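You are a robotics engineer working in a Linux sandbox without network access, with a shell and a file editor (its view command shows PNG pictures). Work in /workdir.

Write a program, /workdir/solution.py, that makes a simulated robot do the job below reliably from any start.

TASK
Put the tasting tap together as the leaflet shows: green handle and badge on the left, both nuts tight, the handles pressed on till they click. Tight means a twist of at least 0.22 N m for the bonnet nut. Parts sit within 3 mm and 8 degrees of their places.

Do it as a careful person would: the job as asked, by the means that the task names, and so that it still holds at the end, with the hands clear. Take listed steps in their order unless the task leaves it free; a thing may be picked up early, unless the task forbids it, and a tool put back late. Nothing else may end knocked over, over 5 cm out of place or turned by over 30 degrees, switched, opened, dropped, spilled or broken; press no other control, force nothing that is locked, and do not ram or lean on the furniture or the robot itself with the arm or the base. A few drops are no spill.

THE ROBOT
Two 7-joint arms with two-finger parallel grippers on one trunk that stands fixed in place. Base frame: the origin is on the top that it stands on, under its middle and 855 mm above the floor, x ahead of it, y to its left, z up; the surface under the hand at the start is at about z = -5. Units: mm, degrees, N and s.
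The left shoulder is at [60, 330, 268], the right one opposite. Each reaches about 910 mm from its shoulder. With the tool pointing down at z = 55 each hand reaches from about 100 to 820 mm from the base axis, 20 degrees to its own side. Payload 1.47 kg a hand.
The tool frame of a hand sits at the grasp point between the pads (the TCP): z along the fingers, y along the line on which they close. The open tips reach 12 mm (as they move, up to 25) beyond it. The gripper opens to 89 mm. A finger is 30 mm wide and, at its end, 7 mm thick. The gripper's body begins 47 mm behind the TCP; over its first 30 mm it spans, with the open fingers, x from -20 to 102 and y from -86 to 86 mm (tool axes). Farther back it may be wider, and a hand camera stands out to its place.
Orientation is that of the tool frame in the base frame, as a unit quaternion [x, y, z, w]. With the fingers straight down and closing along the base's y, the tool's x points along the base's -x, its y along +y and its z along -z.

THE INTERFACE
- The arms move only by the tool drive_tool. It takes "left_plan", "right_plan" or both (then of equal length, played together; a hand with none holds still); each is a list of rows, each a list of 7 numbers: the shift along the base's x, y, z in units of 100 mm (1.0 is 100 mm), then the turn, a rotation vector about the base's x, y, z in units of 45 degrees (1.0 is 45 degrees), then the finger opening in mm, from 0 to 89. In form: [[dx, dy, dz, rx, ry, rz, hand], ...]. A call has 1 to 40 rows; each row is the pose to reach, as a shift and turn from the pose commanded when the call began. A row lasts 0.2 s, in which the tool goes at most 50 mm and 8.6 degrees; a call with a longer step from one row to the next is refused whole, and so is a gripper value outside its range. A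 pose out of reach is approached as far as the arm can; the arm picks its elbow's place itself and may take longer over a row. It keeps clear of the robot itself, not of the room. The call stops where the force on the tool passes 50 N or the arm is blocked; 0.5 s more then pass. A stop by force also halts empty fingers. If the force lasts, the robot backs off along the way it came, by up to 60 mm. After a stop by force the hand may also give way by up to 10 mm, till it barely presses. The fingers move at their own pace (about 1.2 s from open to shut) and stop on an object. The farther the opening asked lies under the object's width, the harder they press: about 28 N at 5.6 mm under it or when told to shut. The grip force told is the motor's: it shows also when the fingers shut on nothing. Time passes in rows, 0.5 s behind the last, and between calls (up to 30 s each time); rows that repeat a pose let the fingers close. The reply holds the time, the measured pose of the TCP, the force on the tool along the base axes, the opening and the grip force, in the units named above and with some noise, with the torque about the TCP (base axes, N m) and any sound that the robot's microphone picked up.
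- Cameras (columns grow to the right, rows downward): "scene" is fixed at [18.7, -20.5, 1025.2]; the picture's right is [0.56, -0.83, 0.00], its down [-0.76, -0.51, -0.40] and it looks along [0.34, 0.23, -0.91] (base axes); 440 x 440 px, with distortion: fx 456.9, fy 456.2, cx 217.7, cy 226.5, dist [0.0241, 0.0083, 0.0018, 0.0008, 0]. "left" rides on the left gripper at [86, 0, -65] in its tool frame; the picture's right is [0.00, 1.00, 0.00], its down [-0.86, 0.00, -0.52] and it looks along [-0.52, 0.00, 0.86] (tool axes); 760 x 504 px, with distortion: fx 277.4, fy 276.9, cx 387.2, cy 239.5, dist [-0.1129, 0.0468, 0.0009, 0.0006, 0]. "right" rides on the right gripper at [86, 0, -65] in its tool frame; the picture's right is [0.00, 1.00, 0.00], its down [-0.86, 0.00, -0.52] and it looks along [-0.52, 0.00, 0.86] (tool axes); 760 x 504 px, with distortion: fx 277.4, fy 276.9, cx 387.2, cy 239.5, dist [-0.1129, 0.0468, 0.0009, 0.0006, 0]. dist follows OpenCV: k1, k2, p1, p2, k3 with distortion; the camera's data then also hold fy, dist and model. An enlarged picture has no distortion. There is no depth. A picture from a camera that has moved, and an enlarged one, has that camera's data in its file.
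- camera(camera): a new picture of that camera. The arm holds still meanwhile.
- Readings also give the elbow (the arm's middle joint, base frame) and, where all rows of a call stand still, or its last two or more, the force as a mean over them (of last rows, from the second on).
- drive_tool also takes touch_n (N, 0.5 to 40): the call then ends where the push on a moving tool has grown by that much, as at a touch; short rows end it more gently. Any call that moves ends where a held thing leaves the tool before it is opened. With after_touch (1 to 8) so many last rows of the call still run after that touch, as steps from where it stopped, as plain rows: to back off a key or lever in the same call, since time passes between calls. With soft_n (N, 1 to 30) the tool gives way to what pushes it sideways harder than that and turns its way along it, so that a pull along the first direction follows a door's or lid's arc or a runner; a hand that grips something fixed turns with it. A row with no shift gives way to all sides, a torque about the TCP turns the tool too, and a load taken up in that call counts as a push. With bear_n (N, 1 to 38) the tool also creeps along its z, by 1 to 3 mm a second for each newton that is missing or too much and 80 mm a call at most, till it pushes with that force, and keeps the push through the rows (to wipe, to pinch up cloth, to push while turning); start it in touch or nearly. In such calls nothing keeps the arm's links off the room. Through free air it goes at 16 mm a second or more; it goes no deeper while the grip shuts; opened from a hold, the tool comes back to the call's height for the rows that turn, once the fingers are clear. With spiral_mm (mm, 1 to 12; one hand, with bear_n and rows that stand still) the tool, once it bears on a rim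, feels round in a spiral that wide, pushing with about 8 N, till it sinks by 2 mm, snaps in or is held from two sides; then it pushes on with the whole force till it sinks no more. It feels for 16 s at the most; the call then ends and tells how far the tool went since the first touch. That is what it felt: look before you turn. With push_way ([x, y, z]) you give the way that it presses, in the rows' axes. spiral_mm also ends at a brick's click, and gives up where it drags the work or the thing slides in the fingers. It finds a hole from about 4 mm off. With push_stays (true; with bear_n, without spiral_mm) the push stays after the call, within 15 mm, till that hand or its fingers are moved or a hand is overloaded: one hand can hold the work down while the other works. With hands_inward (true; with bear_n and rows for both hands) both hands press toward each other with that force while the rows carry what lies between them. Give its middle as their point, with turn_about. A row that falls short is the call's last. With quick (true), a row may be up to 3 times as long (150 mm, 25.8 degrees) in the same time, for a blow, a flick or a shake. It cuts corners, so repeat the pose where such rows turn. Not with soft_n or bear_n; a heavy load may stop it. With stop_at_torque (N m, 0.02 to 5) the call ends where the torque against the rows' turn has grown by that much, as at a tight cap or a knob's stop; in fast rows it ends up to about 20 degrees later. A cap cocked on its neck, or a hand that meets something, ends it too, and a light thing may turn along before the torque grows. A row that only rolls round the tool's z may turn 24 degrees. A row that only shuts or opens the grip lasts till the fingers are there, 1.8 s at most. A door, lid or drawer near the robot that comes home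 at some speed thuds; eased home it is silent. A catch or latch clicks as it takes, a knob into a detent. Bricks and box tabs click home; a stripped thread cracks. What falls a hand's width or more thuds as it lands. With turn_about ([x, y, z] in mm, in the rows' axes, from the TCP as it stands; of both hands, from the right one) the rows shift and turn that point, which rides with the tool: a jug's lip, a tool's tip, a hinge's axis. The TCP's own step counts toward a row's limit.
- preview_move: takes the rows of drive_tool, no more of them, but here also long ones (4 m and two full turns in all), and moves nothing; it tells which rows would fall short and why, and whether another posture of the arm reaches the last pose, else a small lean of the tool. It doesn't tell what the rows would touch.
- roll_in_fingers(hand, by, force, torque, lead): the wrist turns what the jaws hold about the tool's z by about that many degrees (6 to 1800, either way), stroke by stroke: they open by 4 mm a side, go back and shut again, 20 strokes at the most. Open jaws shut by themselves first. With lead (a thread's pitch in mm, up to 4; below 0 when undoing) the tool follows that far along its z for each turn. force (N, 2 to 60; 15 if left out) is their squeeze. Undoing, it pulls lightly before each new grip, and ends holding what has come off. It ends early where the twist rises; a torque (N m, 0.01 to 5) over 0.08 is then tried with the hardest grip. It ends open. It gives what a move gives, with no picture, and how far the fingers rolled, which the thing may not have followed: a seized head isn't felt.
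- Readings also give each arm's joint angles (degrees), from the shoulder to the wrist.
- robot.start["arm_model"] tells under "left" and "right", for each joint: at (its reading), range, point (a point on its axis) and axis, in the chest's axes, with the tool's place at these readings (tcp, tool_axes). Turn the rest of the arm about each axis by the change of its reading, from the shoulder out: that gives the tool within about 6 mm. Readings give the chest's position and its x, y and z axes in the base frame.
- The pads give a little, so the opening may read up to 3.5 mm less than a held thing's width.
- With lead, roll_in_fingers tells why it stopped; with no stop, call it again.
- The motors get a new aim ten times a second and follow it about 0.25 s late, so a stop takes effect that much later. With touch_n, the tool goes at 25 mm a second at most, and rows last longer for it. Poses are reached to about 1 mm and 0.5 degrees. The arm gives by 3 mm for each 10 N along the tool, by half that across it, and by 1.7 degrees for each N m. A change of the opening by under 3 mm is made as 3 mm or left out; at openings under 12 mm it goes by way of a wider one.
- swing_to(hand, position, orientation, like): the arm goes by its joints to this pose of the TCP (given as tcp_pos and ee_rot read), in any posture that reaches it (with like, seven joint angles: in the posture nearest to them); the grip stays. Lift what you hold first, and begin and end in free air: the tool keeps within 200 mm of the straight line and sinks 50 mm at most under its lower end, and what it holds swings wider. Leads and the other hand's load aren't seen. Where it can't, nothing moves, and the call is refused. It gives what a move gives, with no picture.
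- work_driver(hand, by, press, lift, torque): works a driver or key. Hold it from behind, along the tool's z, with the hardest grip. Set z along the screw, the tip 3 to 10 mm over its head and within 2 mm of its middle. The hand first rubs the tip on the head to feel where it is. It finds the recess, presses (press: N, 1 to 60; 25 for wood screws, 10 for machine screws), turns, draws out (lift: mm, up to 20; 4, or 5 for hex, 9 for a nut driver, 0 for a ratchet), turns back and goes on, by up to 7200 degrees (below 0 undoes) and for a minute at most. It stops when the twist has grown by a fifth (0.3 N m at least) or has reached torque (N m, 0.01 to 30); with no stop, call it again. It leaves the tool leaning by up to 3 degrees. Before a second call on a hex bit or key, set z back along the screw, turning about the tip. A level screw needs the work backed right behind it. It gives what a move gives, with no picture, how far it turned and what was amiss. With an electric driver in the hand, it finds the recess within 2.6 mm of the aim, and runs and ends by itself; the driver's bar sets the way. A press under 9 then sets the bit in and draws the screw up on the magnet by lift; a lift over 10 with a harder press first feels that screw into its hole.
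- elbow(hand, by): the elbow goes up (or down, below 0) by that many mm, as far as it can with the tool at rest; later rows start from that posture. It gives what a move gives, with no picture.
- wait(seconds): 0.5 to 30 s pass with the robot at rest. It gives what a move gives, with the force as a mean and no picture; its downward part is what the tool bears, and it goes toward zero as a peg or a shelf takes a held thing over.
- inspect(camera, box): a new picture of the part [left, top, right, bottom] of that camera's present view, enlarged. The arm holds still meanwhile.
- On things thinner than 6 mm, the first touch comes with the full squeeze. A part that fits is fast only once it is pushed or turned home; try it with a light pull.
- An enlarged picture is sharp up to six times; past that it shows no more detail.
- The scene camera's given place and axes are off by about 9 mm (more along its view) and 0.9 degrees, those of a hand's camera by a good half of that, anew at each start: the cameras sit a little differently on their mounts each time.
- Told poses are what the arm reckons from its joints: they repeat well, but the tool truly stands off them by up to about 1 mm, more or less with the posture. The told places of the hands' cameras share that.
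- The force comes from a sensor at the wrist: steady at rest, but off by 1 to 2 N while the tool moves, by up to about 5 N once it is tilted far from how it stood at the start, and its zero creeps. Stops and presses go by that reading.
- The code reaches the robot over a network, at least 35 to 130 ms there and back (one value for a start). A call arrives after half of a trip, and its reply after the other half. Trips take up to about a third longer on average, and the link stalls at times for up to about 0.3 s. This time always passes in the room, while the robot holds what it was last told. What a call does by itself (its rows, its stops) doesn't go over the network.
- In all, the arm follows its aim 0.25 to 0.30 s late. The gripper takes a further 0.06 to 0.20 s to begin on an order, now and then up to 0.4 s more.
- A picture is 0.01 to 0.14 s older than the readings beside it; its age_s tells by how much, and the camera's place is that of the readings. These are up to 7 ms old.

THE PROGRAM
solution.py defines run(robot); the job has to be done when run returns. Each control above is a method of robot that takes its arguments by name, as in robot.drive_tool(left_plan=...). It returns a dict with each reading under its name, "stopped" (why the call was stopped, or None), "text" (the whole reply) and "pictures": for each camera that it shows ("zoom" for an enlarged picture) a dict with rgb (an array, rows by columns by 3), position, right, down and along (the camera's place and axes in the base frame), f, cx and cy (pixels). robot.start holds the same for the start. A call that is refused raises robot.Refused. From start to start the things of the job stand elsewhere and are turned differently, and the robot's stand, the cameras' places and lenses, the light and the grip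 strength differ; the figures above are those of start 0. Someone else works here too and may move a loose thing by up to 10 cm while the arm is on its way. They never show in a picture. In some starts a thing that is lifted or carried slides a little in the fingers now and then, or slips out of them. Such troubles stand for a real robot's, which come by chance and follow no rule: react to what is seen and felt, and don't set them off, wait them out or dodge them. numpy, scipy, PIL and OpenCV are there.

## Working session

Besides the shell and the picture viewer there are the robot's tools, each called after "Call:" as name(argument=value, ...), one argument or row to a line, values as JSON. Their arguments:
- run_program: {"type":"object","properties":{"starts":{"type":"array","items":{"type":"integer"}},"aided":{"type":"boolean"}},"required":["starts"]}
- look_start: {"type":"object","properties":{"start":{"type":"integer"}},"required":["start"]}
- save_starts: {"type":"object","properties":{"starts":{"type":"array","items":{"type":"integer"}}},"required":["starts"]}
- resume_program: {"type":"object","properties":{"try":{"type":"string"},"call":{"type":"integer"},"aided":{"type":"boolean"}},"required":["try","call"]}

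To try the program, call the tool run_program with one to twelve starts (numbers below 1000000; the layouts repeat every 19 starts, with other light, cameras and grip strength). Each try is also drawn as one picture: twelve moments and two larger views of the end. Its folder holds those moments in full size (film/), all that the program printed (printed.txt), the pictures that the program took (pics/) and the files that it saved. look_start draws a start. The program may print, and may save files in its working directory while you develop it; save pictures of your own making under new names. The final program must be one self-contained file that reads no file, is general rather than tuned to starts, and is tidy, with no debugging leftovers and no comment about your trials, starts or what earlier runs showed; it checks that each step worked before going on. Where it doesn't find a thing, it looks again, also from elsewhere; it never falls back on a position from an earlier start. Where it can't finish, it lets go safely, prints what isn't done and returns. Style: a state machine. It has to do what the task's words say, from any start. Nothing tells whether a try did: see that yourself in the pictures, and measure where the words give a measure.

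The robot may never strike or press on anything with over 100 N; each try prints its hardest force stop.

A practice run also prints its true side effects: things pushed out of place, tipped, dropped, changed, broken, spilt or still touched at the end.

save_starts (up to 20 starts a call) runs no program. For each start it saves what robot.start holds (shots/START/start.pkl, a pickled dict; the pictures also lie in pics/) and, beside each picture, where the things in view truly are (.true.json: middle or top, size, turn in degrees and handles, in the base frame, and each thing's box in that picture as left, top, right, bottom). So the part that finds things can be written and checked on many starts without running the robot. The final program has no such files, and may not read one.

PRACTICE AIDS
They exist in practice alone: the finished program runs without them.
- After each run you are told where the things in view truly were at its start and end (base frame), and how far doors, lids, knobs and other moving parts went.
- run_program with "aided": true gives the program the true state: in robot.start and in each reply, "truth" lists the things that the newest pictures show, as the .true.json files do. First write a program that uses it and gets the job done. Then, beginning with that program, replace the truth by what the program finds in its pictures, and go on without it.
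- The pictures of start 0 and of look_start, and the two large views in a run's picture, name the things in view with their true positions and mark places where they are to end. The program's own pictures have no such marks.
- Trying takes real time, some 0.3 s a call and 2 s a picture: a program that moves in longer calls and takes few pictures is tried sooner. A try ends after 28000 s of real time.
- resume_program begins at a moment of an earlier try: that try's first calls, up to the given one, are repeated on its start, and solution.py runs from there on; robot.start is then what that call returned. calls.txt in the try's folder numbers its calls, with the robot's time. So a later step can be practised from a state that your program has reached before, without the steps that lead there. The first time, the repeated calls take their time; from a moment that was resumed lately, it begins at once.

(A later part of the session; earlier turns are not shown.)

```bash
cd /workdir && cat src/p6_job.py
```

```text
# ---------------------------------------------------------------- the job

LOOKOUTS = [(20, 265, 90), (30, 200, 10), (-40, 110, 165)]      # x, y and the camera's heading; mirrored for the right arm
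# How far a part may be shifted and turned in the fingers
FIRM, SLID, SWUNG = (0.4, 0.3, 0.4, 0.3, 0.4, 0.3), (3, 0.5, 4, 0.4, 0.8, 0.4), (5, 1, 6, 4, 12, 4)


class State(Enum):
    SURVEY = auto()
    CALIBRATE = auto()
    FIND = auto()
    APPROACH = auto()
    DRAG = auto()
    GRASP = auto()
    CARRY = auto()
    HOLD_OUT = auto()
    TAKE_OVER = auto()
    INSERT = auto()
    CHECK = auto()
    TIGHTEN = auto()
    PRESS = auto()
    SET_DOWN = auto()
    RECOVER = auto()
    FINISH = auto()
    DONE = auto()


class Job:
    """The state machine. Each state is a method that returns the next state; any trouble leads to RECOVER."""
    PATIENCE = 12       # troubles in one step after which the job is given up

    def __init__(self, robot):
        self.robot = robot
        self.arms = {side: Arm(robot, side) for side in ("right", "left")}
        self.arm = self.arms["right"]       # the arm at work
        self.todo, self.done, self.loose = leaflet(), [], []
        self.first_views = {}               # what each calibrated arm saw from its lookouts before anything was moved
        self.take = self.grip = None        # how the part in work is taken, and the tool's pose in its frame
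        self.holding = False
        self.begin_step()

    def begin_step(self):
        self.troubles, self.offered, self.fastened = 0, False, False

    def run(self):
        state = State.SURVEY
        while state is not State.DONE:
            try:
                state = getattr(self, state.name.lower())()
            except (Trouble, self.robot.Refused) as trouble:
                print(f"{state.name}: {trouble}")
                self.troubles += 1
                state = State.RECOVER
            if state is not State.DONE and self.troubles > self.PATIENCE + 4 * (state in (State.RECOVER, State.SET_DOWN)):
                state = State.FINISH

    # What the states share

    @property
    def step(self):
        return self.todo[0]

    @property
    def play(self):
        """How far a seat may be off its known place. The tower stands loose, so after troubles it is sought more widely."""
        return 1 + min(self.troubles, 6) / 2

    @property
    def wanted(self):
        return [part for part in self.loose if part.shape is self.step.shape]

    def nearest_arms(self):
        """Both arms, first the one on whose side the wanted parts lie."""
        side = np.mean([(inv(self.arm.tower) @ part.pose)[1, 3] for part in self.wanted])
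        return sorted(self.arms.values(), key=lambda arm: -side * arm.sign)

    def other(self, arm):
        return self.arms["left" if arm.side == "right" else "right"]

    def assembly(self, arm, but=None):
        """Balls that cover what sits on top of the tower, but for that on one tap."""
        seated = self.done + (self.todo[:1] if self.offered and not self.holding else [])
        balls = [moved(step.seat, step.shape.balls) for step in seated if step.shape is not GRID and (but is None or step.tap != but)]
        return moved(arm.tower, np.concatenate(balls + [moved(TAPS[side] @ shift(z=COLLAR_Z), COLLAR.balls) for side in TAPS if side != but]))

    def planner(self, part=None, tap=None, arm=None):
        """A planner that avoids everything but the given part with its holder, and what is on the given tap."""
        arm = arm or self.arm
        holders = moved(arm.tower, HOLDER_BALLS)
        if part is not None and angle(part.pose[:3, 2], UP) < 10:
            holders = holders[np.linalg.norm(holders[:, :2] - part.pose[:2, 3], axis=1) > 6]
        loose = [other.balls for other in self.loose if other is not part]
        if self.holding and arm is not self.arm:
            loose.append(moved(self.arm.tool, self.load(self.grip)))
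        return Planner(arm, self.other(arm), np.concatenate([holders, self.assembly(arm, tap), *loose]), self.troubles)

    def go(self, paths, penalty=0.0, tap=None):
        """Takes the hand to the start of the best of some paths in the tower's frame. Gives that path's index, or None."""
        arm = self.arm
        load, opening, margin = (self.load(self.grip), arm.release, -1) if self.holding else (None, arm.width, 1)
        choices = self.planner(tap=tap).choices(arm.tower @ np.array(paths), [opening], penalty, margin)
        for _, index, q in sorted(choices, key=lambda choice: choice[0] + apart(arm.q, choice[2]))[:12]:
            if self.planner().travel(q, load):
                return index
        return None

    def reach(self, paths):
        """Takes either empty hand to the start of one of some paths to the seat, and gives that path."""
        for arm in (self.arm, self.other(self.arm)):
            self.use(arm)
            index = self.go(paths, tap=self.step.tap)
            if index is not None:
                return arm.tower @ np.array(paths[index])
        raise Trouble(f"no hand finds a way to the {self.step.name}")

    def look_out(self, index):
        """Takes the arm at work to one of the places from which it sees its half of the board. It parks at the first."""
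        arm, (x, y, spin) = self.arm, LOOKOUTS[index]
        poses = [shift(x, arm.sign * y - 15, z) @ turn(z=arm.sign * spin) @ turn(x=180) for z in (400, 340)]
        if np.linalg.norm(step_between(arm.tool, arm.tower @ poses[0])) > 3 and self.go([[pose] for pose in poses], np.array([0, 9])) is None:
            raise Trouble(f"the {arm.side} arm finds no way to its lookout")

    def use(self, arm):
        if arm is not self.arm:
            self.look_out(0)
            self.arm = arm

    def ways_to_take(self, arm, parts):
        """The ways in which an arm can take one of the parts to its seat, and those in which it can only move it."""
        step, direct, others = self.step, [], []
        for room, part in product((20, 9), parts):
            if not direct or direct[0].cost > 7:
                takes = self.planner(part, arm=arm).takes(part, step.handling, room)
                direct += self.planner(part, step.tap, arm).transfers(takes, arm.tower @ step.seat, step.handling)
                others += takes[:12:3]
                direct.sort(key=lambda take: take.cost)
        return direct, sorted(others, key=lambda take: take.cost)

    def prospect(self, part):
        """The cost of taking a part to its seat with the arm at work."""
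        return min((take.cost for take in self.ways_to_take(self.arm, [part])[0]), default=50)

    def load(self, grip):
        """Balls that cover the part, in the frame of the tool that holds it."""
        return moved(inv(grip), self.step.shape.balls)

    def measure_grip(self, *sigmas):
        """Finds how the part sits in the fingers."""
        arm = self.arm
        arm.settle()
        fit = arm.measure(self.step.shape, arm.tool @ inv(self.grip), *sigmas, pivot=arm.tool @ shift(z=18))
        if fit.edges < 0.45 or arm.width < 3:
            raise Trouble(f"the {self.step.name} isn't seen in the fingers")
        self.grip = inv(fit.pose) @ arm.tool

    def measure_seat(self):
        """The seat's pose, as the camera sees it from where the hand is. Notes it if the tower has moved."""
        seat = self.arm.tower @ self.step.seat
        if self.step.landmark is None:
            return seat
        shape, height = self.step.landmark
        fit = self.arm.measure(shape, seat @ shift(z=height), (0.8 * self.play, 0.8 * self.play, 0.15, 0, 0, 0))
        offset = place(fit.pose) - along(seat, height)
        if fit.edges < 0.5 or np.linalg.norm(offset) > 2.5 * self.play:
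            return seat
        if fit.edges > 0.7 and np.linalg.norm(offset) > 2:
            for arm in self.arms.values():
                arm.tower = shift(*offset) @ arm.tower
        return shift(*offset) @ seat

    def feel_in(self, goal, enough):
        """Lowers the held part gently till the tool is at goal, giving way to what guides it. Tells whether it got there."""
        arm, idle, aside = self.arm, self.arm.force, np.zeros(3)
        for _ in range(4):
            before = arm.tool[2, 3]
            arm.line(shift(*aside) @ shift(z=-1.5) @ goal, 2, touch=5)
            if arm.tool[2, 3] - goal[2, 3] < enough or arm.tool[2, 3] > before - 0.5:
                break
            aside += 0.2 * (arm.force - idle) * [1, 1, 0]
        if arm.tool[2, 3] - goal[2, 3] > enough and self.troubles and not self.step.handling.squeeze:
            arm.bear(10, spiral_mm=3)
        return arm.tool[2, 3] - goal[2, 3] < enough

    def let_go(self, way_out):
        self.arm.grip(self.arm.release)
        self.holding = False
        for pose in way_out:
            self.arm.line(pose, 15)

    def upright_grips(self, pose):
        """Of the grips that can't be told from the present one, those in which the tool is steepest with the part at pose."""
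        grips = self.step.handling.alike(self.grip)
        slopes = angle((pose @ grips)[:, :3, 2], -UP)
        return grips[slopes < slopes.min() + 3]

    def resting_places(self):
        """Where the held part could be put for a new grip: its free holders, and the spots with most room for it and the hand."""
        arm, shape, planner = self.arm, self.step.shape, self.planner()
        places = [Part(shape, arm.tower @ shift(*spot), IN_HOLDER) for spot in HOLDERS.get(shape, ()) if shape.middle > TALL]
        places = [part for part in places if all(ball_gap(part.balls, other.balls) > 0 for other in self.loose)]
        spots = np.array(list(product(range(-120, 101, 10), arm.sign * np.arange(140, 301, 20), [0])))
        for tilt, way in product([tilt for tilt, _ in shape.rests if shape.middle * tilt[2, 2] < TALL], range(0, 360, 30)):
            poses = twist(np.c_[spots, 0 * spots]) @ shape.resting(tilt, way)
            outline, poses = apply(poses, shape.extent), arm.tower @ poses
            flat = (within(outline, BOARD, -15) & ~within(outline, BASE, 5) & (outline[..., 0] < RAIL - 5)).all(1)
            room = np.where(flat, ball_gap(moved(poses, shape.balls), planner.balls), 0)
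            hand_room = planner.hand_gaps(poses @ self.upright_grips(poses[0])[0], arm.release)[1]
            merit = np.minimum(room, 45) + 3 * np.minimum(hand_room, 15) + spots[:, 0] / 50
            places += [Part(shape, poses[i], RESTING) for i in np.argsort(-merit) if room[i] > 6][:15:7]
        return places

    # The states

    def survey(self):
        """Finds the board, and takes both hands to its ends."""
        views = [View(self.robot.camera(camera="scene")["pictures"]["scene"])] + [arm.camera() for arm in self.arms.values()]
        tower, score = find_board(views)
        if score < 0.15:
            self.arm.line(shift(x=-20) @ self.arm.aim @ turn(z=10))
            raise Trouble("the work board isn't seen")
        for self.arm in self.arms.values():
            self.arm.tower, self.arm.opening = tower, 40.0
            through_frame = max((inv(tower) @ self.arm.tool)[1, 3] - 240, 0)
            self.arm.line(shift(*(-through_frame * tower[:3, 1])) @ self.arm.aim)
            self.look_out(0)
        ends = {arm: arm.camera() for arm in self.arms.values()}
        tower, _ = find_board([*views[1:], *ends.values()])
        for arm, view in ends.items():
            arm.tower, arm.gains = tower, arm.gains / colour_cast(view, tower)
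        self.first_views = {}
        return State.CALIBRATE

    def calibrate(self):
        """Measures the tower and the camera's mount and looks round, with one arm after the other."""
        self.use(next(arm for arm in self.arms.values() if arm not in self.first_views))
        arm, calibration = self.arm, Calibration(self.arm)
        for spin, roll, pitch in ((170, 0, 0), (100, -35, 0), (10, -10, -25), (60, 20, -10), (140, -10, -30), (50, -20, 20), (90, 0, 0)):
            poses = [[shift(-30, 0, 192) @ turn(arm.sign * roll * share, pitch * share) @ turn(z=arm.sign * spin + more)
                      @ turn(x=180) @ shift(z=-95)] for share in (1, 0.7, 0.4, 0) for more in (0, -15, 15)]
            if self.go(poses, np.repeat([0, 2, 4, 6], 3)) is not None:
                calibration.look()
            if len(calibration.looks) >= 5 and calibration.error < 2:
                break
        else:
            raise Trouble(f"the {arm.side} camera doesn't see the taps well")
        views = {}
        for index in reversed(range(len(LOOKOUTS))):
            self.look_out(index)
            views[index] = arm.camera()
        self.first_views[arm] = views
        return State.FIND if len(self.first_views) == 2 else State.CALIBRATE

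    def find(self):
        """Looks for all loose parts, from one lookout after the other till the wanted one is among them."""
        wanted, shapes = self.step.shape, [step.shape for step in self.todo]
        first = self.arms["left" if wanted in LEFT_PARTS else "right"]
        self.loose, seen = [part for part in self.loose if part.shape is not wanted], []
        for index, arm in product(np.roll(range(len(LOOKOUTS)), -(self.troubles // 3)), (first, self.other(first))):
            self.use(arm)
            self.look_out(index)
            search = Search(arm, arm.camera(), self.first_views[arm][index], np.r_[moved(arm.tower, np.r_[TOWER, BOTTLES]), self.assembly(arm)])
            for shape in sorted(dict.fromkeys(shapes), key=lambda shape: PLAINNESS.index(shape.colour)):
                if shape is wanted:
                    seen += search.parts(shape, shapes.count(shape))
                elif (shape in LEFT_PARTS) == (arm.side == "left"):
                    parts = search.parts(shape, shapes.count(shape))
                    parts += [replace(part, score=min(part.score, CLEAR)) for part in self.loose if part.shape is shape]
                    self.loose = [part for part in self.loose if part.shape is not shape] + clearest(parts, shapes.count(shape))
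            if any(part.score > CLEAR for part in seen):
                seen = [part for part in seen if part.score > CLEAR]
                break
        if not seen:
            self.offered = True
            raise Trouble(f"the {self.step.name} isn't found")
        self.loose += clearest(seen, shapes.count(wanted))
        return State.APPROACH

    def approach(self):
        """Takes the open hand over a part, with a grip that suits the seat or else one that gets the part elsewhere."""
        spare = []
        for arm in self.nearest_arms() + [None]:
            takes, others = self.ways_to_take(arm, self.wanted) if arm else (spare, [])
            spare = spare + others
            for take in takes[:12]:
                if arm is None or self.planner(take.part, arm=arm).route(take.q, take.then, take.hold.width, self.load(take.grip)):
                    self.use(take.arm)
                    self.arm.grip(take.opening)
                    if self.planner().travel(take.q):
                        self.take = take
                        return State.GRASP
        return State.DRAG

    def drag(self):
        """Draws a part that no grip reaches into the open, with the shut fingers bearing lightly on it."""
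        for arm, part in product(self.nearest_arms(), [part for part in self.wanted if part.sigma != IN_HOLDER]):
            for (start, over, touch, end), q in islice(self.planner(part, arm=arm).drags(part, self.step.handling), 12):
                self.use(arm)
                arm.grip(0)
                if self.planner().travel(q):
                    if not (arm.line(over, 4, touch=3) or arm.line(shift(z=part.middle[2] - part.top - 2) @ touch, 2, touch=3)):
                        raise Trouble(f"the {self.step.name} is no longer where it was")
                    pull = place(end) - place(touch)
                    arm.bear(5, pull)
                    arm.line(shift(*pull) @ over, 5)
                    arm.line(shift(*pull) @ start, 10)
                    self.troubles += 1
                    return State.FIND
        raise Trouble(f"the {self.step.name} is out of reach")

    def grasp(self):
        """Measures the part from close by and once more on the way down, takes it and lifts it."""
        step, arm, take, part = self.step, self.arm, self.take, self.take.part
        for stage in (1, 3):
            seen, planned = Closeup(arm, [part]).part(), part.pose
            if seen is None or seen.score < CLEAR - 0.01 * self.troubles - 0.04:
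                raise Trouble(f"the {step.name} is no longer where it was")
            part.pose, part.sigma, way = seen.pose, seen.sigma, way_down(seen.pose @ take.grip)
            if np.linalg.norm(step_between(planned @ take.grip, way[-1])) > 7:
                self.troubles += 1
                return State.APPROACH
            arm.line(way[stage], 4, touch=5)
            if np.linalg.norm(place(arm.tool) - place(way[stage])) > 3:
                raise Trouble(f"something is in the way of the {step.name}")
        arm.grip(step.handling.squeeze)
        if not 0.6 * take.hold.width < arm.width < take.hold.width + 5:
            self.let_go(way[:1])
            raise Trouble(f"the fingers missed the {step.name}")
        self.holding, self.grip = True, inv(part.pose) @ arm.tool
        self.loose.remove(part)
        if arm.line(way[1], 6) or arm.line(way[0]):
            raise Trouble(f"the {step.name} didn't come along")
        return State.CARRY

    def carry(self):
        """Takes the part to the start of its way in, if the grip allows that."""
        step = self.step
        self.measure_grip(SLID, SWUNG)
        if step.shape is GRID and self.grip[2, 2] > 0:
            return State.HOLD_OUT
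        self.offered, grips = True, step.handling.alike(self.grip)
        ways = [way_in(step.seat, step.handling, grip) for grip in grips]
        index = self.go(ways, step.handling.reversal(grips, self.grip), step.tap) if self.take.hold.seats else None
        if index is None:
            self.troubles += 1
            return State.SET_DOWN
        self.grip = grips[index]
        return State.INSERT

    def hold_out(self):
        """Brings a part that is held from below face to face with the other hand, high over the tower."""
        step, handling, giver, taker = self.step, self.step.handling, self.arm, self.other(self.arm)
        planner = self.planner(arm=taker)
        suited = [hold for hold in handling.holds if hold.seats and planner.puts(hold, taker.tower @ step.seat, handling)]
        meetings = [shift(x, y, z) @ turn(x=90 * giver.sign) @ turn(z=spin)
                    for x, y, z, spin in product((-30, 50), (-100, 0), (330, 400), range(0, 360, 45))]
        options = [(tool, hold, grip) for tool, hold in product(meetings, suited or handling.holds[:1]) for grip in handling.alike(hold.grip)]
        paths = [[tool @ inv(self.grip) @ grip @ shift(z=z) for z in (-70, 0)] for tool, _, grip in options]
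        costs, joints = planner.rate(taker.tower @ np.array(paths), [30], 5)
        index = self.go([[tool @ shift(z=-90), tool] for tool, _, _ in options], costs.min(1) + [hold.cost for _, hold, _ in options])
        if index is None:
            raise Trouble(f"the hands find no place to pass the {step.name}")
        tool, hold, grip = options[index]
        part = Part(step.shape, taker.tower @ tool @ inv(self.grip), HELD_OUT)
        self.take = Take(0, taker, part, hold, grip, joints[index, costs[index].argmin()], 30)
        taker.grip(self.take.opening)
        if not self.planner(arm=taker).travel(self.take.q) or giver.line(giver.tower @ tool, 15):
            raise Trouble("the hands don't get to each other")
        return State.TAKE_OVER

    def take_over(self):
        """The other hand measures the part that is held out and takes it; only then the first one lets go."""
        take, taker, start = self.take, self.take.arm, self.take.arm.aim
        for distance in (25, 0):
            fit = taker.measure(take.part.shape, take.part.pose, take.part.sigma)
            if not fit.good or taker.line(fit.pose @ take.grip @ shift(z=-distance), 3, touch=4):
                break
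        else:
            taker.grip(self.step.handling.squeeze)
        if abs(taker.width - take.hold.width) > 3:
            taker.grip(take.opening)
            taker.line(start, 15)
            raise Trouble(f"the {taker.side} hand doesn't get hold of the {self.step.name}")
        try:
            self.let_go([self.arm.aim @ shift(z=-90)])
            self.look_out(0)
        finally:
            self.arm, self.holding, self.grip = taker, True, take.grip
        return State.CARRY

    def insert(self):
        """Lines the part up with its seat by sight, feels it in and lets go."""
        step, arm, handling = self.step, self.arm, self.step.handling
        arm.sounds, seat = "", self.measure_seat()
        self.measure_grip(FIRM, SLID, SWUNG)
        way = [seat @ shift(*mark) @ self.grip for mark in handling.way_in]
        if any(arm.line(pose, 4, touch=5) for pose in way):
            raise Trouble(f"the {step.name} met something on its way in")
        if not self.feel_in(seat @ shift(z=handling.proud) @ self.grip, handling.enough):
            raise Trouble(f"the {step.name} doesn't go in")
        self.let_go(way[::-1])
        return State.CHECK

    def check(self):
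        """Looks whether the part is on its seat, if need be from other sides too, and whether it is still to be fastened."""
        step, play = self.step, self.play
        seat, proud = self.arm.tower @ step.seat, step.handling.proud
        over = shift(step.seat[0, 3], step.seat[1, 3], max(step.seat[2, 3] + 140, 310))
        for spin in (None, 170, 90):
            if spin and self.go([[over @ turn(z=self.arm.sign * spin + more) @ turn(x=180)] for more in (0, -20, 20)]) is None:
                continue
            fit = self.arm.measure(step.shown, seat @ shift(z=0 if self.fastened else proud),
                                   (play, play, 1, 1, 1, 2), (play, play, 5, 2, 2, 2))
            x, y, height = apply(inv(seat) @ fit.pose, [step.shown.middle * UP])[0] - step.shown.middle * UP
            if fit.good and np.hypot(x, y) < 1 + 2 * play and -3 < height < proud + 3 and angle(fit.pose[:3, 2], UP) < 8:
                break
        else:
            self.offered = self.fastened = False
            raise Trouble(f"the {step.name} isn't on its seat")
        if proud and not (self.fastened and height < 3):
            self.troubles += self.fastened
            return State.TIGHTEN if step.shape is NUT else State.PRESS
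        self.done.append(self.todo.pop(0))
        self.begin_step()
        return State.FIND if self.todo else State.FINISH

    def tighten(self):
        """Screws the nut down till the wrist feels the torque."""
        rest = self.step.seat @ shift(z=self.step.handling.proud)
        above, *_, hold = self.reach([[rest @ turn(z=spin + roll) @ shift(z=z) @ turn(x=180)
                                       for z, roll in ((95, 0), (28, -65), (28, 65), (28, 0))] for spin in ALL_ROUND])
        arm, nut, play = self.arm, self.arm.tower @ rest, 0.7 * self.play
        arm.grip(52)
        fit = arm.measure(NUT, nut, (play, play, 0.3, 0, 0, 0), (play, play, 4, 0, 0, 0))
        if not fit.good or arm.line(fit.pose @ inv(nut) @ hold, 5, touch=6):
            raise Trouble(f"the fingers don't get round the {self.step.name}")
        for _ in range(4):
            stopped = arm.read(self.robot.roll_in_fingers(hand=arm.side, by=1260, force=15, torque=NUT_TORQUE, lead=THREAD_PITCH))
            if stopped or arm.tool[2, 3] < hold[2, 3] - 12:
                break
        arm.aim, arm.opening = arm.tool, arm.width
        arm.lift(above[2, 3] - arm.tool[2, 3])
        if "torque asked for" not in str(stopped):
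            raise Trouble(f"the {self.step.name} didn't come tight ({stopped})")
        self.fastened = True
        return State.CHECK

    def press(self):
        """Presses the handle down with the shut fingers, harder and harder till it clicks."""
        top = self.step.seat @ shift(z=85 + fingertip(0))
        _, touch = self.reach([[top @ turn(z=spin) @ shift(z=z) @ turn(x=180) for z in (20, -5)] for spin in ALL_ROUND])
        arm = self.arm
        arm.grip(0)
        arm.line(touch, 2, touch=4)
        for force in (22, 30, 38, 38):
            arm.bear(force)
            arm.drive([(0, 0, -0.5 * min(self.troubles, 4), 0, 0, 0)] * 2)
            if "snap" in arm.sounds or "click" in arm.sounds:
                self.fastened = True
                break
        arm.lift(40)
        arm.aim = arm.tool
        arm.grip(40)
        if not self.fastened:
            raise Trouble(f"the {self.step.name} didn't click")
        return State.CHECK

    def set_down(self):
        """Puts the part down, if possible where it can be taken with a grip that suits its seat."""
        arm, options = self.arm, []
        for rest in self.resting_places():
            grips = self.upright_grips(rest.pose)[:None if rest.sigma == IN_HOLDER else 1]
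            paths = np.array([way_down(shift(z=height) @ rest.pose @ grip) for height in (0, 4, 10) for grip in grips])
            choices = self.planner(rest).choices(paths, [arm.width, arm.release], np.repeat([0, 2, 5], len(grips)))
            options += [(cost + apart(arm.q, q) + angle(rest.pose[:3, 2], UP) / 60, rest, paths[i], q) for cost, i, q in choices[:1]]
        options = sorted(options, key=lambda option: option[0])[:24:2]
        for _, rest, way, q in sorted(options, key=lambda option: option[0] + self.prospect(option[1])):
            if self.planner().travel(q, self.load(self.grip)):
                if not self.feel_in(way[-1], 4 if rest.sigma == IN_HOLDER else 15):
                    raise Trouble(f"the {self.step.name} can't be put down here")
                self.let_go(way[:1])
                self.offered = False
                return State.FIND
        raise Trouble(f"there is no place to put the {self.step.name} down")

    def recover(self):
        """Backs off, and goes on from what the hand holds."""
        arm, squeeze = self.arm, self.step.handling.squeeze
        arm.aim = arm.tool
        if len(self.first_views) < 2:
            return State.SURVEY
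        self.planner(self.take and self.take.part, self.step.tap).back_off()
        self.holding = self.holding and arm.width > max(squeeze + 0.3, 2)
        if self.holding:
            return State.SET_DOWN if self.troubles % 4 == 0 or self.troubles >= self.PATIENCE else State.CARRY
        arm.grip(max(arm.opening, 40))
        return State.CHECK if self.offered else State.FIND

    def finish(self):
        """Takes the hands clear and tells what is left."""
        try:
            self.look_out(0)
        except (Trouble, self.robot.Refused) as trouble:
            print(f"FINISH: {trouble}")
        print("Not done: " + ", ".join(step.name for step in self.todo) if self.todo else "The tap is assembled.")
        return State.DONE


def run(robot):
    Job(robot).run()
```

```bash
cd /workdir && cat dev/fake.py | head -330; cat dev/x_drop2.py; cat dev/mc.py
```

```text
"""Kinematic stand-in for the robot: tests the state machine and the planner without pictures. usage: fake.py starts"""
import os; os.environ['OMP_NUM_THREADS']='1'
exec(open('/workdir/dev/pt.py').read().split("def park(a)")[0])
exec(open('/workdir/dev/shim.py').read())
class Fake:
    class Refused(Exception): pass
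    def __init__(s,n,P=None,T=None):
        s.start=pickle.load(open(f'/workdir/shots/{n}/start.pkl','rb')); s.T=tower(n) if T is None else T; s.P=P or truth_parts(n); s.t=0
        s.A={h:Arm(s,h) for h in('left','right')}; s.held={}
        for a in s.A.values(): setq(a,a.q)
    def reply(s,**k):
        o=dict(stopped=None,text='',time_s=s.t); o.update(k)
        for h,a in s.A.items():
            if h in s.held and len(s.held)==1: p,g=s.held[h]; p[1]=a.tool@g
            o.update({h+'_tcp_pos':place(a.tool),h+'_ee_rot':Rotation.from_matrix(a.tool[:3,:3]).as_quat(),h+'_joint angles':a.q,h+'_ft_force':[0,0,0],h+'_width':a.width})
        return o
    def drive_tool(s,left_plan=None,right_plan=None,touch_n=None,bear_n=None,**k):
        h='left' if left_plan else 'right'; a=s.A[h]; rows=np.array(left_plan or right_plan); assert len(rows)<=40; m0=a.tool
        d=np.diff(np.r_[np.zeros((1,7)),rows],axis=0); assert np.linalg.norm(d[:,:3],axis=1).max()<=.5 and np.linalg.norm(d[:,3:6],axis=1).max()*45<=8.6
        for r in rows:
            q=a.chain.follow(a.q[None],stepped(m0,r[:6]*[100,100,100,45,45,45]),rounds=5)[0]; s.t+=.2
            if np.isnan(q).any() or (a.chain.slack(q)<-4 and q[3]>45): print('   LIMIT',D.state,D.job.step.name,a.q); break
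            setq(a,q)
        s.t+=.5; w=rows[-1,6]
        if D.state=='drag' and touch_n and abs(rows[-1,:2]).max()<.01: return s.reply(stopped='touch')
        if D.state=='drag' and bear_n:
            p=min(s.P,key=lambda p:np.linalg.norm(along(p[1],p[0].middle)-along(m0,24))); p[1]=shift(*rows[-1,:3]*100)@p[1]
            e=apply(inv(s.T)@p[1],p[0].extent); p[1]=shift(z=(ground(e)-e[:,2]).max())@p[1]
        if h in s.held and w>a.width:
            p=s.held.pop(h)[0]; m=s.T@D.job.step.seat@shift(z=D.job.step.handling.proud)
            if np.linalg.norm(place(m)-place(p[1]))<4: p[1]=m
        if h not in s.held:
            for p in s.P:
                pw=8 if D.state=='take_over' else D.job.take.hold.width if D.job.take else 0
                if w<pw<a.width and ball_gap(np.r_[along(a.tool,fingertip(pw)-4),0][None],moved(p[1],p[0].balls))<9 and p[0] is D.job.step.shape: s.held[h]=p,inv(a.tool)@p[1]; w=pw; break
            a.width=w
        return s.reply(**({'heard':'snap'} if bear_n else {}))
    def swing_to(s,hand,position,orientation,like):
        a=s.A[hand]; s.t+=1+np.abs(like-a.q).max()/50; setq(a,np.array(like)); return s.reply()
    def roll_in_fingers(s,hand,**k):
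        p=min((p for p in s.P if p[0] is NUT),key=lambda p:np.linalg.norm(place(p[1])-place(s.A[hand].tool))); p[1][2,3]=s.T[2,3]+182; s.t+=100
        return s.reply(stopped='the twist at the wrist rose to the torque asked for')
    def wait(s,seconds): s.t+=seconds; return s.reply()
    def camera(s,camera):
        p=dict(s.start['pictures'][camera])
        if camera in s.A: p.update(zip(('right','down','along','position'),(s.A[camera].tool@CAM)[:3].T))
        return dict(pictures={camera:p,'zoom':p})
    def inspect(s,camera,box): return s.camera(camera)
def truth_parts(n):
    if os.path.exists('/workdir/dev/poses.pkl'):
        P=[p for p in parts(n%19) if p[0] is not NUT and p[0] not in HANDLES.values()]
        P=[[a,tower(n)@inv(tower(n%19))@b] for a,b in P]
        return P+[[NUT if k=='NUT' else HANDLES[k[7:]],tower(n)@m] for k,m in pickle.load(open('/workdir/dev/poses.pkl','rb'))[n%19]]
    return parts(n)
def _fit(self,*a):
    g=self.pose(np.zeros(6)); sh=LEVER if self.shape in (STEM,SHINE) else self.shape
    c={COLLARS:[R.T@Calibration.BETWEEN],COLLAR:[R.T@t@shift(z=COLLAR_Z) for t in TAPS.values()],SLOT:[R.T@t for t in SLOTS.values()]}.get(sh) or [p[1] for p in R.P if p[0] is sh]
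    m=min(c,key=lambda m:np.linalg.norm(place(m)-place(g))); m=m@turn(z=heading((inv(m)@g)[:3,0]))
    seen=self.view.shows(apply(m,self.shape.extent)).mean()
    if seen<.35: print('   HIDDEN',D.state,D.job.step.name,_name(self.shape),round(seen,2))
    ok=float(np.linalg.norm(place(m)-place(g))<25); return Fit(m if ok else g,ok,ok,0)
def _init(self,view,shape,guess,sigma,pivot=None): self.view,self.shape,self.sigma,self.pivot,self.rest=view,shape,np.array(sigma,float),EYE,guess
Fitter.__init__=_init
colour_cast=lambda v,t:1.0
find_board=lambda v:(R.T,.5)
Search.__init__=lambda s,arm,view,before,known:setattr(s,'arm',arm)
Search.parts=lambda s,shape,count:[Part(shape,p[1],RESTING,1.) for p in R.P if p[0] is shape and (inv(R.T)@p[1])[1,3]*s.arm.sign>80 and p[1][2,3]<100]
_run=run
def one(n,**k):
    global R
    R=Fake(n,**k); os.makedirs(f'/tmp/fake/{n}',exist_ok=True); os.chdir(f'/tmp/fake/{n}'); print(n,end=': ',flush=True); _run(R); print('   robot %.0f s, cpu %.0f s, calls %d'%(R.t,time.process_time(),D.n),flush=True)
if __name__=='__main__': one(int(sys.argv[1]))

# ---- emulated drops: parts are let fall several times
import random
random.seed()
D.left = {'drip grid': 3, 'right lever': 1, 'right seal ring': 1, 'right bonnet nut': 1, 'green badge': 2, 'white badge': 2, 'green handle': 2, 'white handle': 2}
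D.origin = {}; Job.PATIENCE = 8
_insert, _grasp, _finish = Job.insert, Job.grasp, Job.finish
def _g(self):
    D.origin.setdefault(self.step.name, place(inv(self.arm.tower) @ self.take.part.pose)); return _grasp(self)
def _i(self):
    st, arm = self.step, self.arm
    if D.left.get(st.name):
        D.left[st.name] -= 1; a, b = D.origin[st.name], place(st.seat); self.troubles = 0; high = random.random() < .5; flip = st.shape is GRID and D.left[st.name] < 2
        for k in range(14):
            t = random.uniform(0.1, 1) if high else 0
            p = a + t * (b - a) + [random.uniform(-15, 15), random.uniform(-15, 15), 0]
            p[2] = (random.uniform(130, 200) + 100 * t if high else random.uniform(45, 110)) + 5 * k
            poses = [shift(*p)]
            if flip and k < 8: poses = [shift(random.uniform(20, 90), random.uniform(170, 270), 130 + 15 * k) @ turn(z=z) @ turn(y=y) for z in range(-40, 41, 20) for y in (-98, 98)]
            ways = [(m, g) for m in poses for g in st.handling.alike(self.grip)]
            i = self.go([[m @ g] for m, g in ways])
            if i is not None:
                w = arm.opening; log('DROP', st.name, _rel(arm.tool @ inv(self.grip)))
                arm.grip(min(arm.width + 14, 89)); arm.grip(w); self.troubles = 0; raise Trouble('dropped ' + st.name)
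    return _insert(self)
def _fin(self):
    if self.todo and len(self.first_views) == 2:
        st = self.todo.pop(0); print('GAVE UP', st.name); log('GAVEUP', st.name); self.begin_step()
        if self.holding: self.let_go([])
        if st.shape is LEVER: self.todo = [s for s in self.todo if s.tap != st.tap]
        if self.todo: return State.FIND
    return _finish(self)
def _tight(self): self.done.append(self.todo.pop(0)); self.begin_step(); return State.FIND
Job.insert, Job.grasp, Job.finish, Job.tighten = _i, _g, _fin, _tight
_print = print
def print(*a, **k):
    if k or str(a[0]).startswith(('GAVE', 'Not', 'The')): _print(*a, **k)
# Monte Carlo of dropped poses in the fake: python dev/mc.py LAYOUT 'step name' N SEED x0 x1 y0 y1 [restindex]
import sys; A=sys.argv[1:]; sys.argv=sys.argv[:1]
exec(open('/workdir/dev/fu.py').read())
import copy
n,name,N,seed=int(A[0]),A[1],int(A[2]),int(A[3]); box=np.array(A[4:8],float)
D.f=open(f'/tmp/mc_{n}.txt','w'); job=until(n,'approach',name,skip=True); rng=np.random.default_rng(seed); sh=job.step.shape
q0={h:a.q for h,a in job.arms.items()}; P0=[p[1].copy() for p in R.P]; mine=[p for p in R.P if p[0] is sh and p[1][2,3]<100][0]
_print=print
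def print(*a,**k): _print(*a,**(k or dict(file=D.f)))
for i in range(N):
    for p,m in zip(R.P,P0): p[1]=m.copy()
    for h in q0:
        for a in (R.A[h],job.arms[h]): setq(a,q0[h]); a.width=a.opening=40
    R.held={}; job.holding=False; job.begin_step(); job.loose=[Part(p[0],p[1],RESTING,1.) for p in R.P if p is not mine and p[1][2,3]<100 and not (p[0] is GRID and sh is not GRID)]
    while True:
        m=shift(rng.uniform(*box[:2]),rng.uniform(*box[2:]))@sh.resting(sh.rests[int(A[8]) if len(A)>8 else -1][0],rng.uniform(0,360)); e=apply(m,sh.extent); g=ground(e)
        if np.ptp(g)>0: continue
        m=shift(z=g[0])@m; pl=job.planner()
        if ball_gap(moved(R.T@m,sh.balls),pl.balls)>-4 and pl.bay_gap(apply(R.T@m,sh.extent)).min()>-.1: break
    if os.environ.get('I') and str(i) not in os.environ['I'].split(): continue
    mine[1]=R.T@m; st=State.FIND; tr=[]; t=time.process_time()
    Search.parts=lambda s,shape,count:[Part(shape,p[1],RESTING,1.) for p in R.P if p[0] is shape and (inv(R.T)@p[1])[1,3]*s.arm.sign>-30 and p[1][2,3]<100]
    try:
        while st is not State.INSERT and job.troubles<6:
            was=st; D.state=st.name.lower(); log("STATE",D.state)
            try: st=getattr(job,st.name.lower())()
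            except Trouble as e: tr.append(str(e)[-14:].replace(' ','_')); job.troubles+=1; st=State.FIND if was is State.DRAG else State.RECOVER; continue
            if was in (State.DRAG,State.SET_DOWN): tr.append(was.name[:4]+str(along(inv(R.T)@mine[1],sh.middle)[:2].round().astype(int)))
            if was is State.SET_DOWN: mine[1]=shift(z=-apply(inv(R.T)@mine[1],sh.extent)[:,2].min())@mine[1]
            if was is State.SET_DOWN and sh is GRID:
                k=inv(R.T)@mine[1]; up=k[2,2]>-0.05; y=k[:3,1] if abs(k[2,1])<abs(k[2,0]) else np.cross(UP,k[:3,0]); tr.append('up' if up else 'down')
                mine[1]=R.T@shift(*place(k)[:2])@sh.resting(sh.rests[1-up][0],heading(y)-90)
        res='ok' if st is State.INSERT else 'LOOP'
    except Trouble as e: res='FAIL '+str(e)[-25:]
    if res!='ok' or os.environ.get('V') or any('DRAG' in x for x in tr): _print(i,along(m,sh.middle).round().astype(int),'@%.0f'%heading(m[:3,2]),*tr,res,'%.0fs'%(time.process_time()-t),flush=True)
```

```bash
cd /workdir && grep -n "hardest press" runs/028_start209/log.txt | head; cat dev/lc.sh; cat dev/shim.py; ls runs | tail -12
```

```text
666:[653 1089s]     swing l (39.3,146.7,413.8 tilt 45.8@126 x@36) q [ 51 -75 -39 139 -20  66  64] F [0.2 0.6 0.3] w 40.0  dq 43 the left forearm leant on something, up to 59 N | head pan, tilt: [21.9, 58.3] | hardest press of base, trunk or arm so far: 34 N | stops so far: 5 | stopped (left hand): the arm was blocked; the commanded pose is now the measured one
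669:[654 1090s]     drive l (39.6,146.5,413.0 tilt 45.8@126 x@36) q [ 51 -75 -39 139 -20  66  64] F [0.1 0.3 0.1] w 40.0   head pan, tilt: [21.9, 58.3] | hardest press of base, trunk or arm so far: 34 N | stops so far: 5
671:[655 1092s]     swing l (20.5,250.0,399.9 tilt 0.3@70 x@90) q [ 14 -32 -20 114 -11  96  89] F [0.6 0.4 0.3] w 40.0  dq 0 head pan, tilt: [21.9, 58.3] | hardest press of base, trunk or arm so far: 34 N | stops so far: 5
674:[659 1101s]     drive l (20.2,249.9,399.9 tilt 0.2@-92 x@90) q [ 14 -32 -20 114 -11  96  89] F [ 0.6 -0.1  0.3] w 40.0   head pan, tilt: [21.9, 58.3] | hardest press of base, trunk or arm so far: 34 N | stops so far: 5
675:[660 1103s]     swing l (-87.9,190.9,253.6 tilt 20.1@15 x@15) q [-11 -39  -1 143   2  95   7] F [0.9 0.2 0.1] w 40.0  dq 0 head pan, tilt: [21.9, 58.3] | hardest press of base, trunk or arm so far: 34 N | stops so far: 5
676:[661 1105s]     drive l (-87.7,190.7,103.2 tilt 20.3@15 x@15) q [-10 -28  -1 162   3  66   6] F [0.7 0.4 0.3] w 40.0   head pan, tilt: [21.9, 58.3] | hardest press of base, trunk or arm so far: 34 N | stops so far: 5
680:[664 1109s]     drive l (-88.8,191.5,69.0 tilt 20.1@15 x@15) q [-10 -22  -1 165   3  57   6] F [1.  0.1 0. ] w 40.0 {'touch_n': 5}  head pan, tilt: [21.9, 58.3] | hardest press of base, trunk or arm so far: 34 N | stops so far: 5
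682:[667 1112s]     drive l (-89.0,191.8,33.7 tilt 20.1@15 x@15) q [-10 -14  -1 166   3  48   5] F [ 0.9 -0.1  0.5] w 40.0 {'touch_n': 5}  head pan, tilt: [21.9, 58.3] | hardest press of base, trunk or arm so far: 34 N | stops so far: 5
683:[668 1114s]     drive l (-89.0,191.8,33.7 tilt 20.1@15 x@15) q [-10 -14  -1 166   3  48   5] F [ 1.  -0.2  0.4] w 18.8   head pan, tilt: [21.9, 58.3] | hardest press of base, trunk or arm so far: 34 N | stops so far: 5
684:[669 1116s]     drive l (-88.5,191.9,68.6 tilt 20.0@15 x@15) q [-10 -22  -1 165   3  57   6] F [ 0.6 -0.4  0.2] w 18.8   head pan, tilt: [21.9, 58.3] | hardest press of base, trunk or arm so far: 34 N | stops so far: 5
# lc.sh START FROMCALL TOCALL [width]: compact log by call numbers, without the finder's fits
f=$(ls -d /workdir/runs/*_start$1 | tail -1)/log.txt
awk -v a=$2 -v b=$3 '{n=substr($1,2)+0} /STATE/{st=$4} n>=a&&n<=b&&!(st=="find"&&$3=="fit"&&ENVIRON["FITS"]=="")' $f | sed -E 's/head pan, tilt: \[[^]]*\]//; s/stopped in row [0-9]+ \([a-z]* hand\): the force on the tool changed.*/TOUCH/; s/; the commanded pose is now the measured one//; s/ +/ /g; s/tilt /t/; s/ [0-9]+s\]/]/; s/\{.touch_n.: ([0-9]+)\}/T/; s/STATE //; s/\[ /[/g; s/ \]/]/g; s/ moved//; s/ F \[-?0\.[0-9]? -?0\.[0-9]? -?0\.[0-9]?\]//' | if [ -n "$Q" ]; then cat; else sed -E "s/ q \[[^]]*\]//"; fi | cut -c1-${4:-150}


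# ================= DEV SHIM
import pickle, time, traceback
np.set_printoptions(precision=1, suppress=True, linewidth=220)
class _D: pass
D = _D(); D.n = 0; D.t = 0.0; D.events = []; D.truth = []; D.job = None; D.f = None
def log(*a):
    if D.f is None: D.f = open('log.txt', 'w')
    print(f'[{D.n} {D.t:.0f}s]', *a, file=D.f, flush=True)
def _name(sh):
    for k, v in globals().items():
        if v is sh: return k
        if k in ('HANDLES', 'BADGES'):
            for c, s in v.items():
                if s is sh: return k[:-1] + '_' + c
    return '?'
def _rel(m, arm=None):
    r = inv((arm or D.job.arm).tower) @ m
    return f'({r[0,3]:.1f},{r[1,3]:.1f},{r[2,3]:.1f} tilt {angle(r[:3,2],UP):.1f}@{heading(r[:3,2]):.0f} x@{heading(r[:3,0]):.0f})'
class _Proxy:
    def __init__(s, r): s._r = r; s.start = r.start; s.Refused = r.Refused
    def __getattr__(s, k):
        f = getattr(s._r, k)
        def g(**kw):
            try: o = f(**kw)
            except s.Refused as e:
                log('REFUSED', k, str(e)[:300]); raise
            D.n += 1; D.t = o.get('time_s', D.t)
            for p in (o.get('pictures') or {}).values(): p['n'] = D.n; p['side'] = kw.get('camera')
            if o.get('truth') and o.get('pictures'): D.truth = o['truth']; D.events.append(('truth', D.n, o['truth']))
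            if 'left_tcp_pos' in o and (k != 'wait' or o.get('heard')):
                h = kw.get('hand') or ('left' if 'left_plan' in kw else 'right'); a = D.job.arms[h]
                m = twist([*o[h + '_tcp_pos'], *Rotation.from_quat(o[h + '_ee_rot']).as_rotvec(degrees=True)])
                extra = [l for l in o['text'].split('\n') if not l.startswith(('left', 'right', 'chest', 'time', 'truth')) and l.strip()]
                opts = {x: y for x, y in kw.items() if x not in ('left_plan', 'right_plan', 'hand', 'position', 'orientation', 'like')}
                log('   ', k[:5], h[0], _rel(m @ turn(x=180), a), 'q', np.rint(o[h + '_joint angles']).astype(int), 'F', np.array(o[h + '_ft_force']), 'w', o[h + '_width'], opts or '',
                    ('dq %.0f' % np.abs(np.array(kw['like']) - o[h + '_joint angles']).max()) if 'like' in kw else '', ' | '.join(extra)[:400])
            return o
        return g
_fit = Fitter.fit
def _logged_fit(self, *a_):
    r = _fit(self, *a_); v = self.view; guess = self.pose(np.zeros(6)); a = D.job.arms.get(v.picture.get('side'), D.job.arm)
    D.events.append(('fit', v.picture.get('n'), dict(shape=_name(self.shape), guess=guess, sigma=self.sigma, pivot=self.pivot, pose=r.pose, edges=r.edges, colour=r.colour, state=D.state, first=any(np.allclose(guess, g) for g in D.guesses),
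        tool=v.tool, width=v.width, mount=inv(v.told) @ v.pose, tower=a.tower, side=a.side, cam={k: x for k, x in v.picture.items() if k != 'rgb'})))
    if D.state not in ('find', 'grasp'): log('  fit', _name(self.shape), _rel(r.pose, a), 'moved', place(inv(a.tower) @ r.pose) - place(inv(a.tower) @ guess), f'e{r.edges:.2f} c{r.colour:.2f} s{r.score:.2f}')
    return r
Fitter.fit = _logged_fit
D.guesses = []; _part = Closeup.part
def _logged_part(self):
    D.guesses = [g.pose for g in self.guesses]; p = _part(self); g = self.guesses[0]
    D.events.append(('part', self.view.picture.get('n'), p and (p.pose, p.sigma, p.score)))
    if p: log('  seen', _name(self.shape), _rel(p.pose), 'HRA'[(IN_HOLDER, RESTING, ANYHOW).index(p.sigma)], 's%.2f' % p.score)
    else: log('  fit', _name(self.shape), _rel(g.pose), 'none')
    return p
Closeup.part = _logged_part
def _wrap_state(name):
    f = getattr(Job, name)
    def g(self):
        D.state = name; c = time.process_time()
        log('STATE', name, self.todo[0].name if self.todo else '')
        try: return f(self)
        except Exception as e:
            log('TROUBLE', name, self.todo[0].name if self.todo else '', repr(e)); raise
        finally:
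            if time.process_time() - c > 4: log('  cpu %.0f' % (time.process_time() - c))
    setattr(Job, name, g)
def _save():
    D.events.append(('end', D.n, {h: dict(mount=a.mount, tower=a.tower) for h, a in D.job.arms.items()}))
    pickle.dump(D.events, open('events.pkl', 'wb'))
def run(robot):
    for s in State:
        if hasattr(Job, s.name.lower()): _wrap_state(s.name.lower())
    D.events.append(('truth', 0, robot.start.get('truth'))); D.state = ''; t0 = time.time()
    D.job = Job(_Proxy(robot))
    try: D.job.run()
    except Exception:
        log(traceback.format_exc()); raise
    finally:
        for h, a in D.job.arms.items(): log(h, 'mount', step_between(EYE, a.mount).round(2).tolist(), 'tower', step_between(EYE, a.tower).round(2).tolist())
        log('END real %.0f cpu %.0f' % (time.time() - t0, time.process_time())); _save()
027_start124
027_start125
027_start126
027_start129
027_start132
028_start200
028_start201
028_start203
028_start209
028_start213
028_start218
029_start213
```

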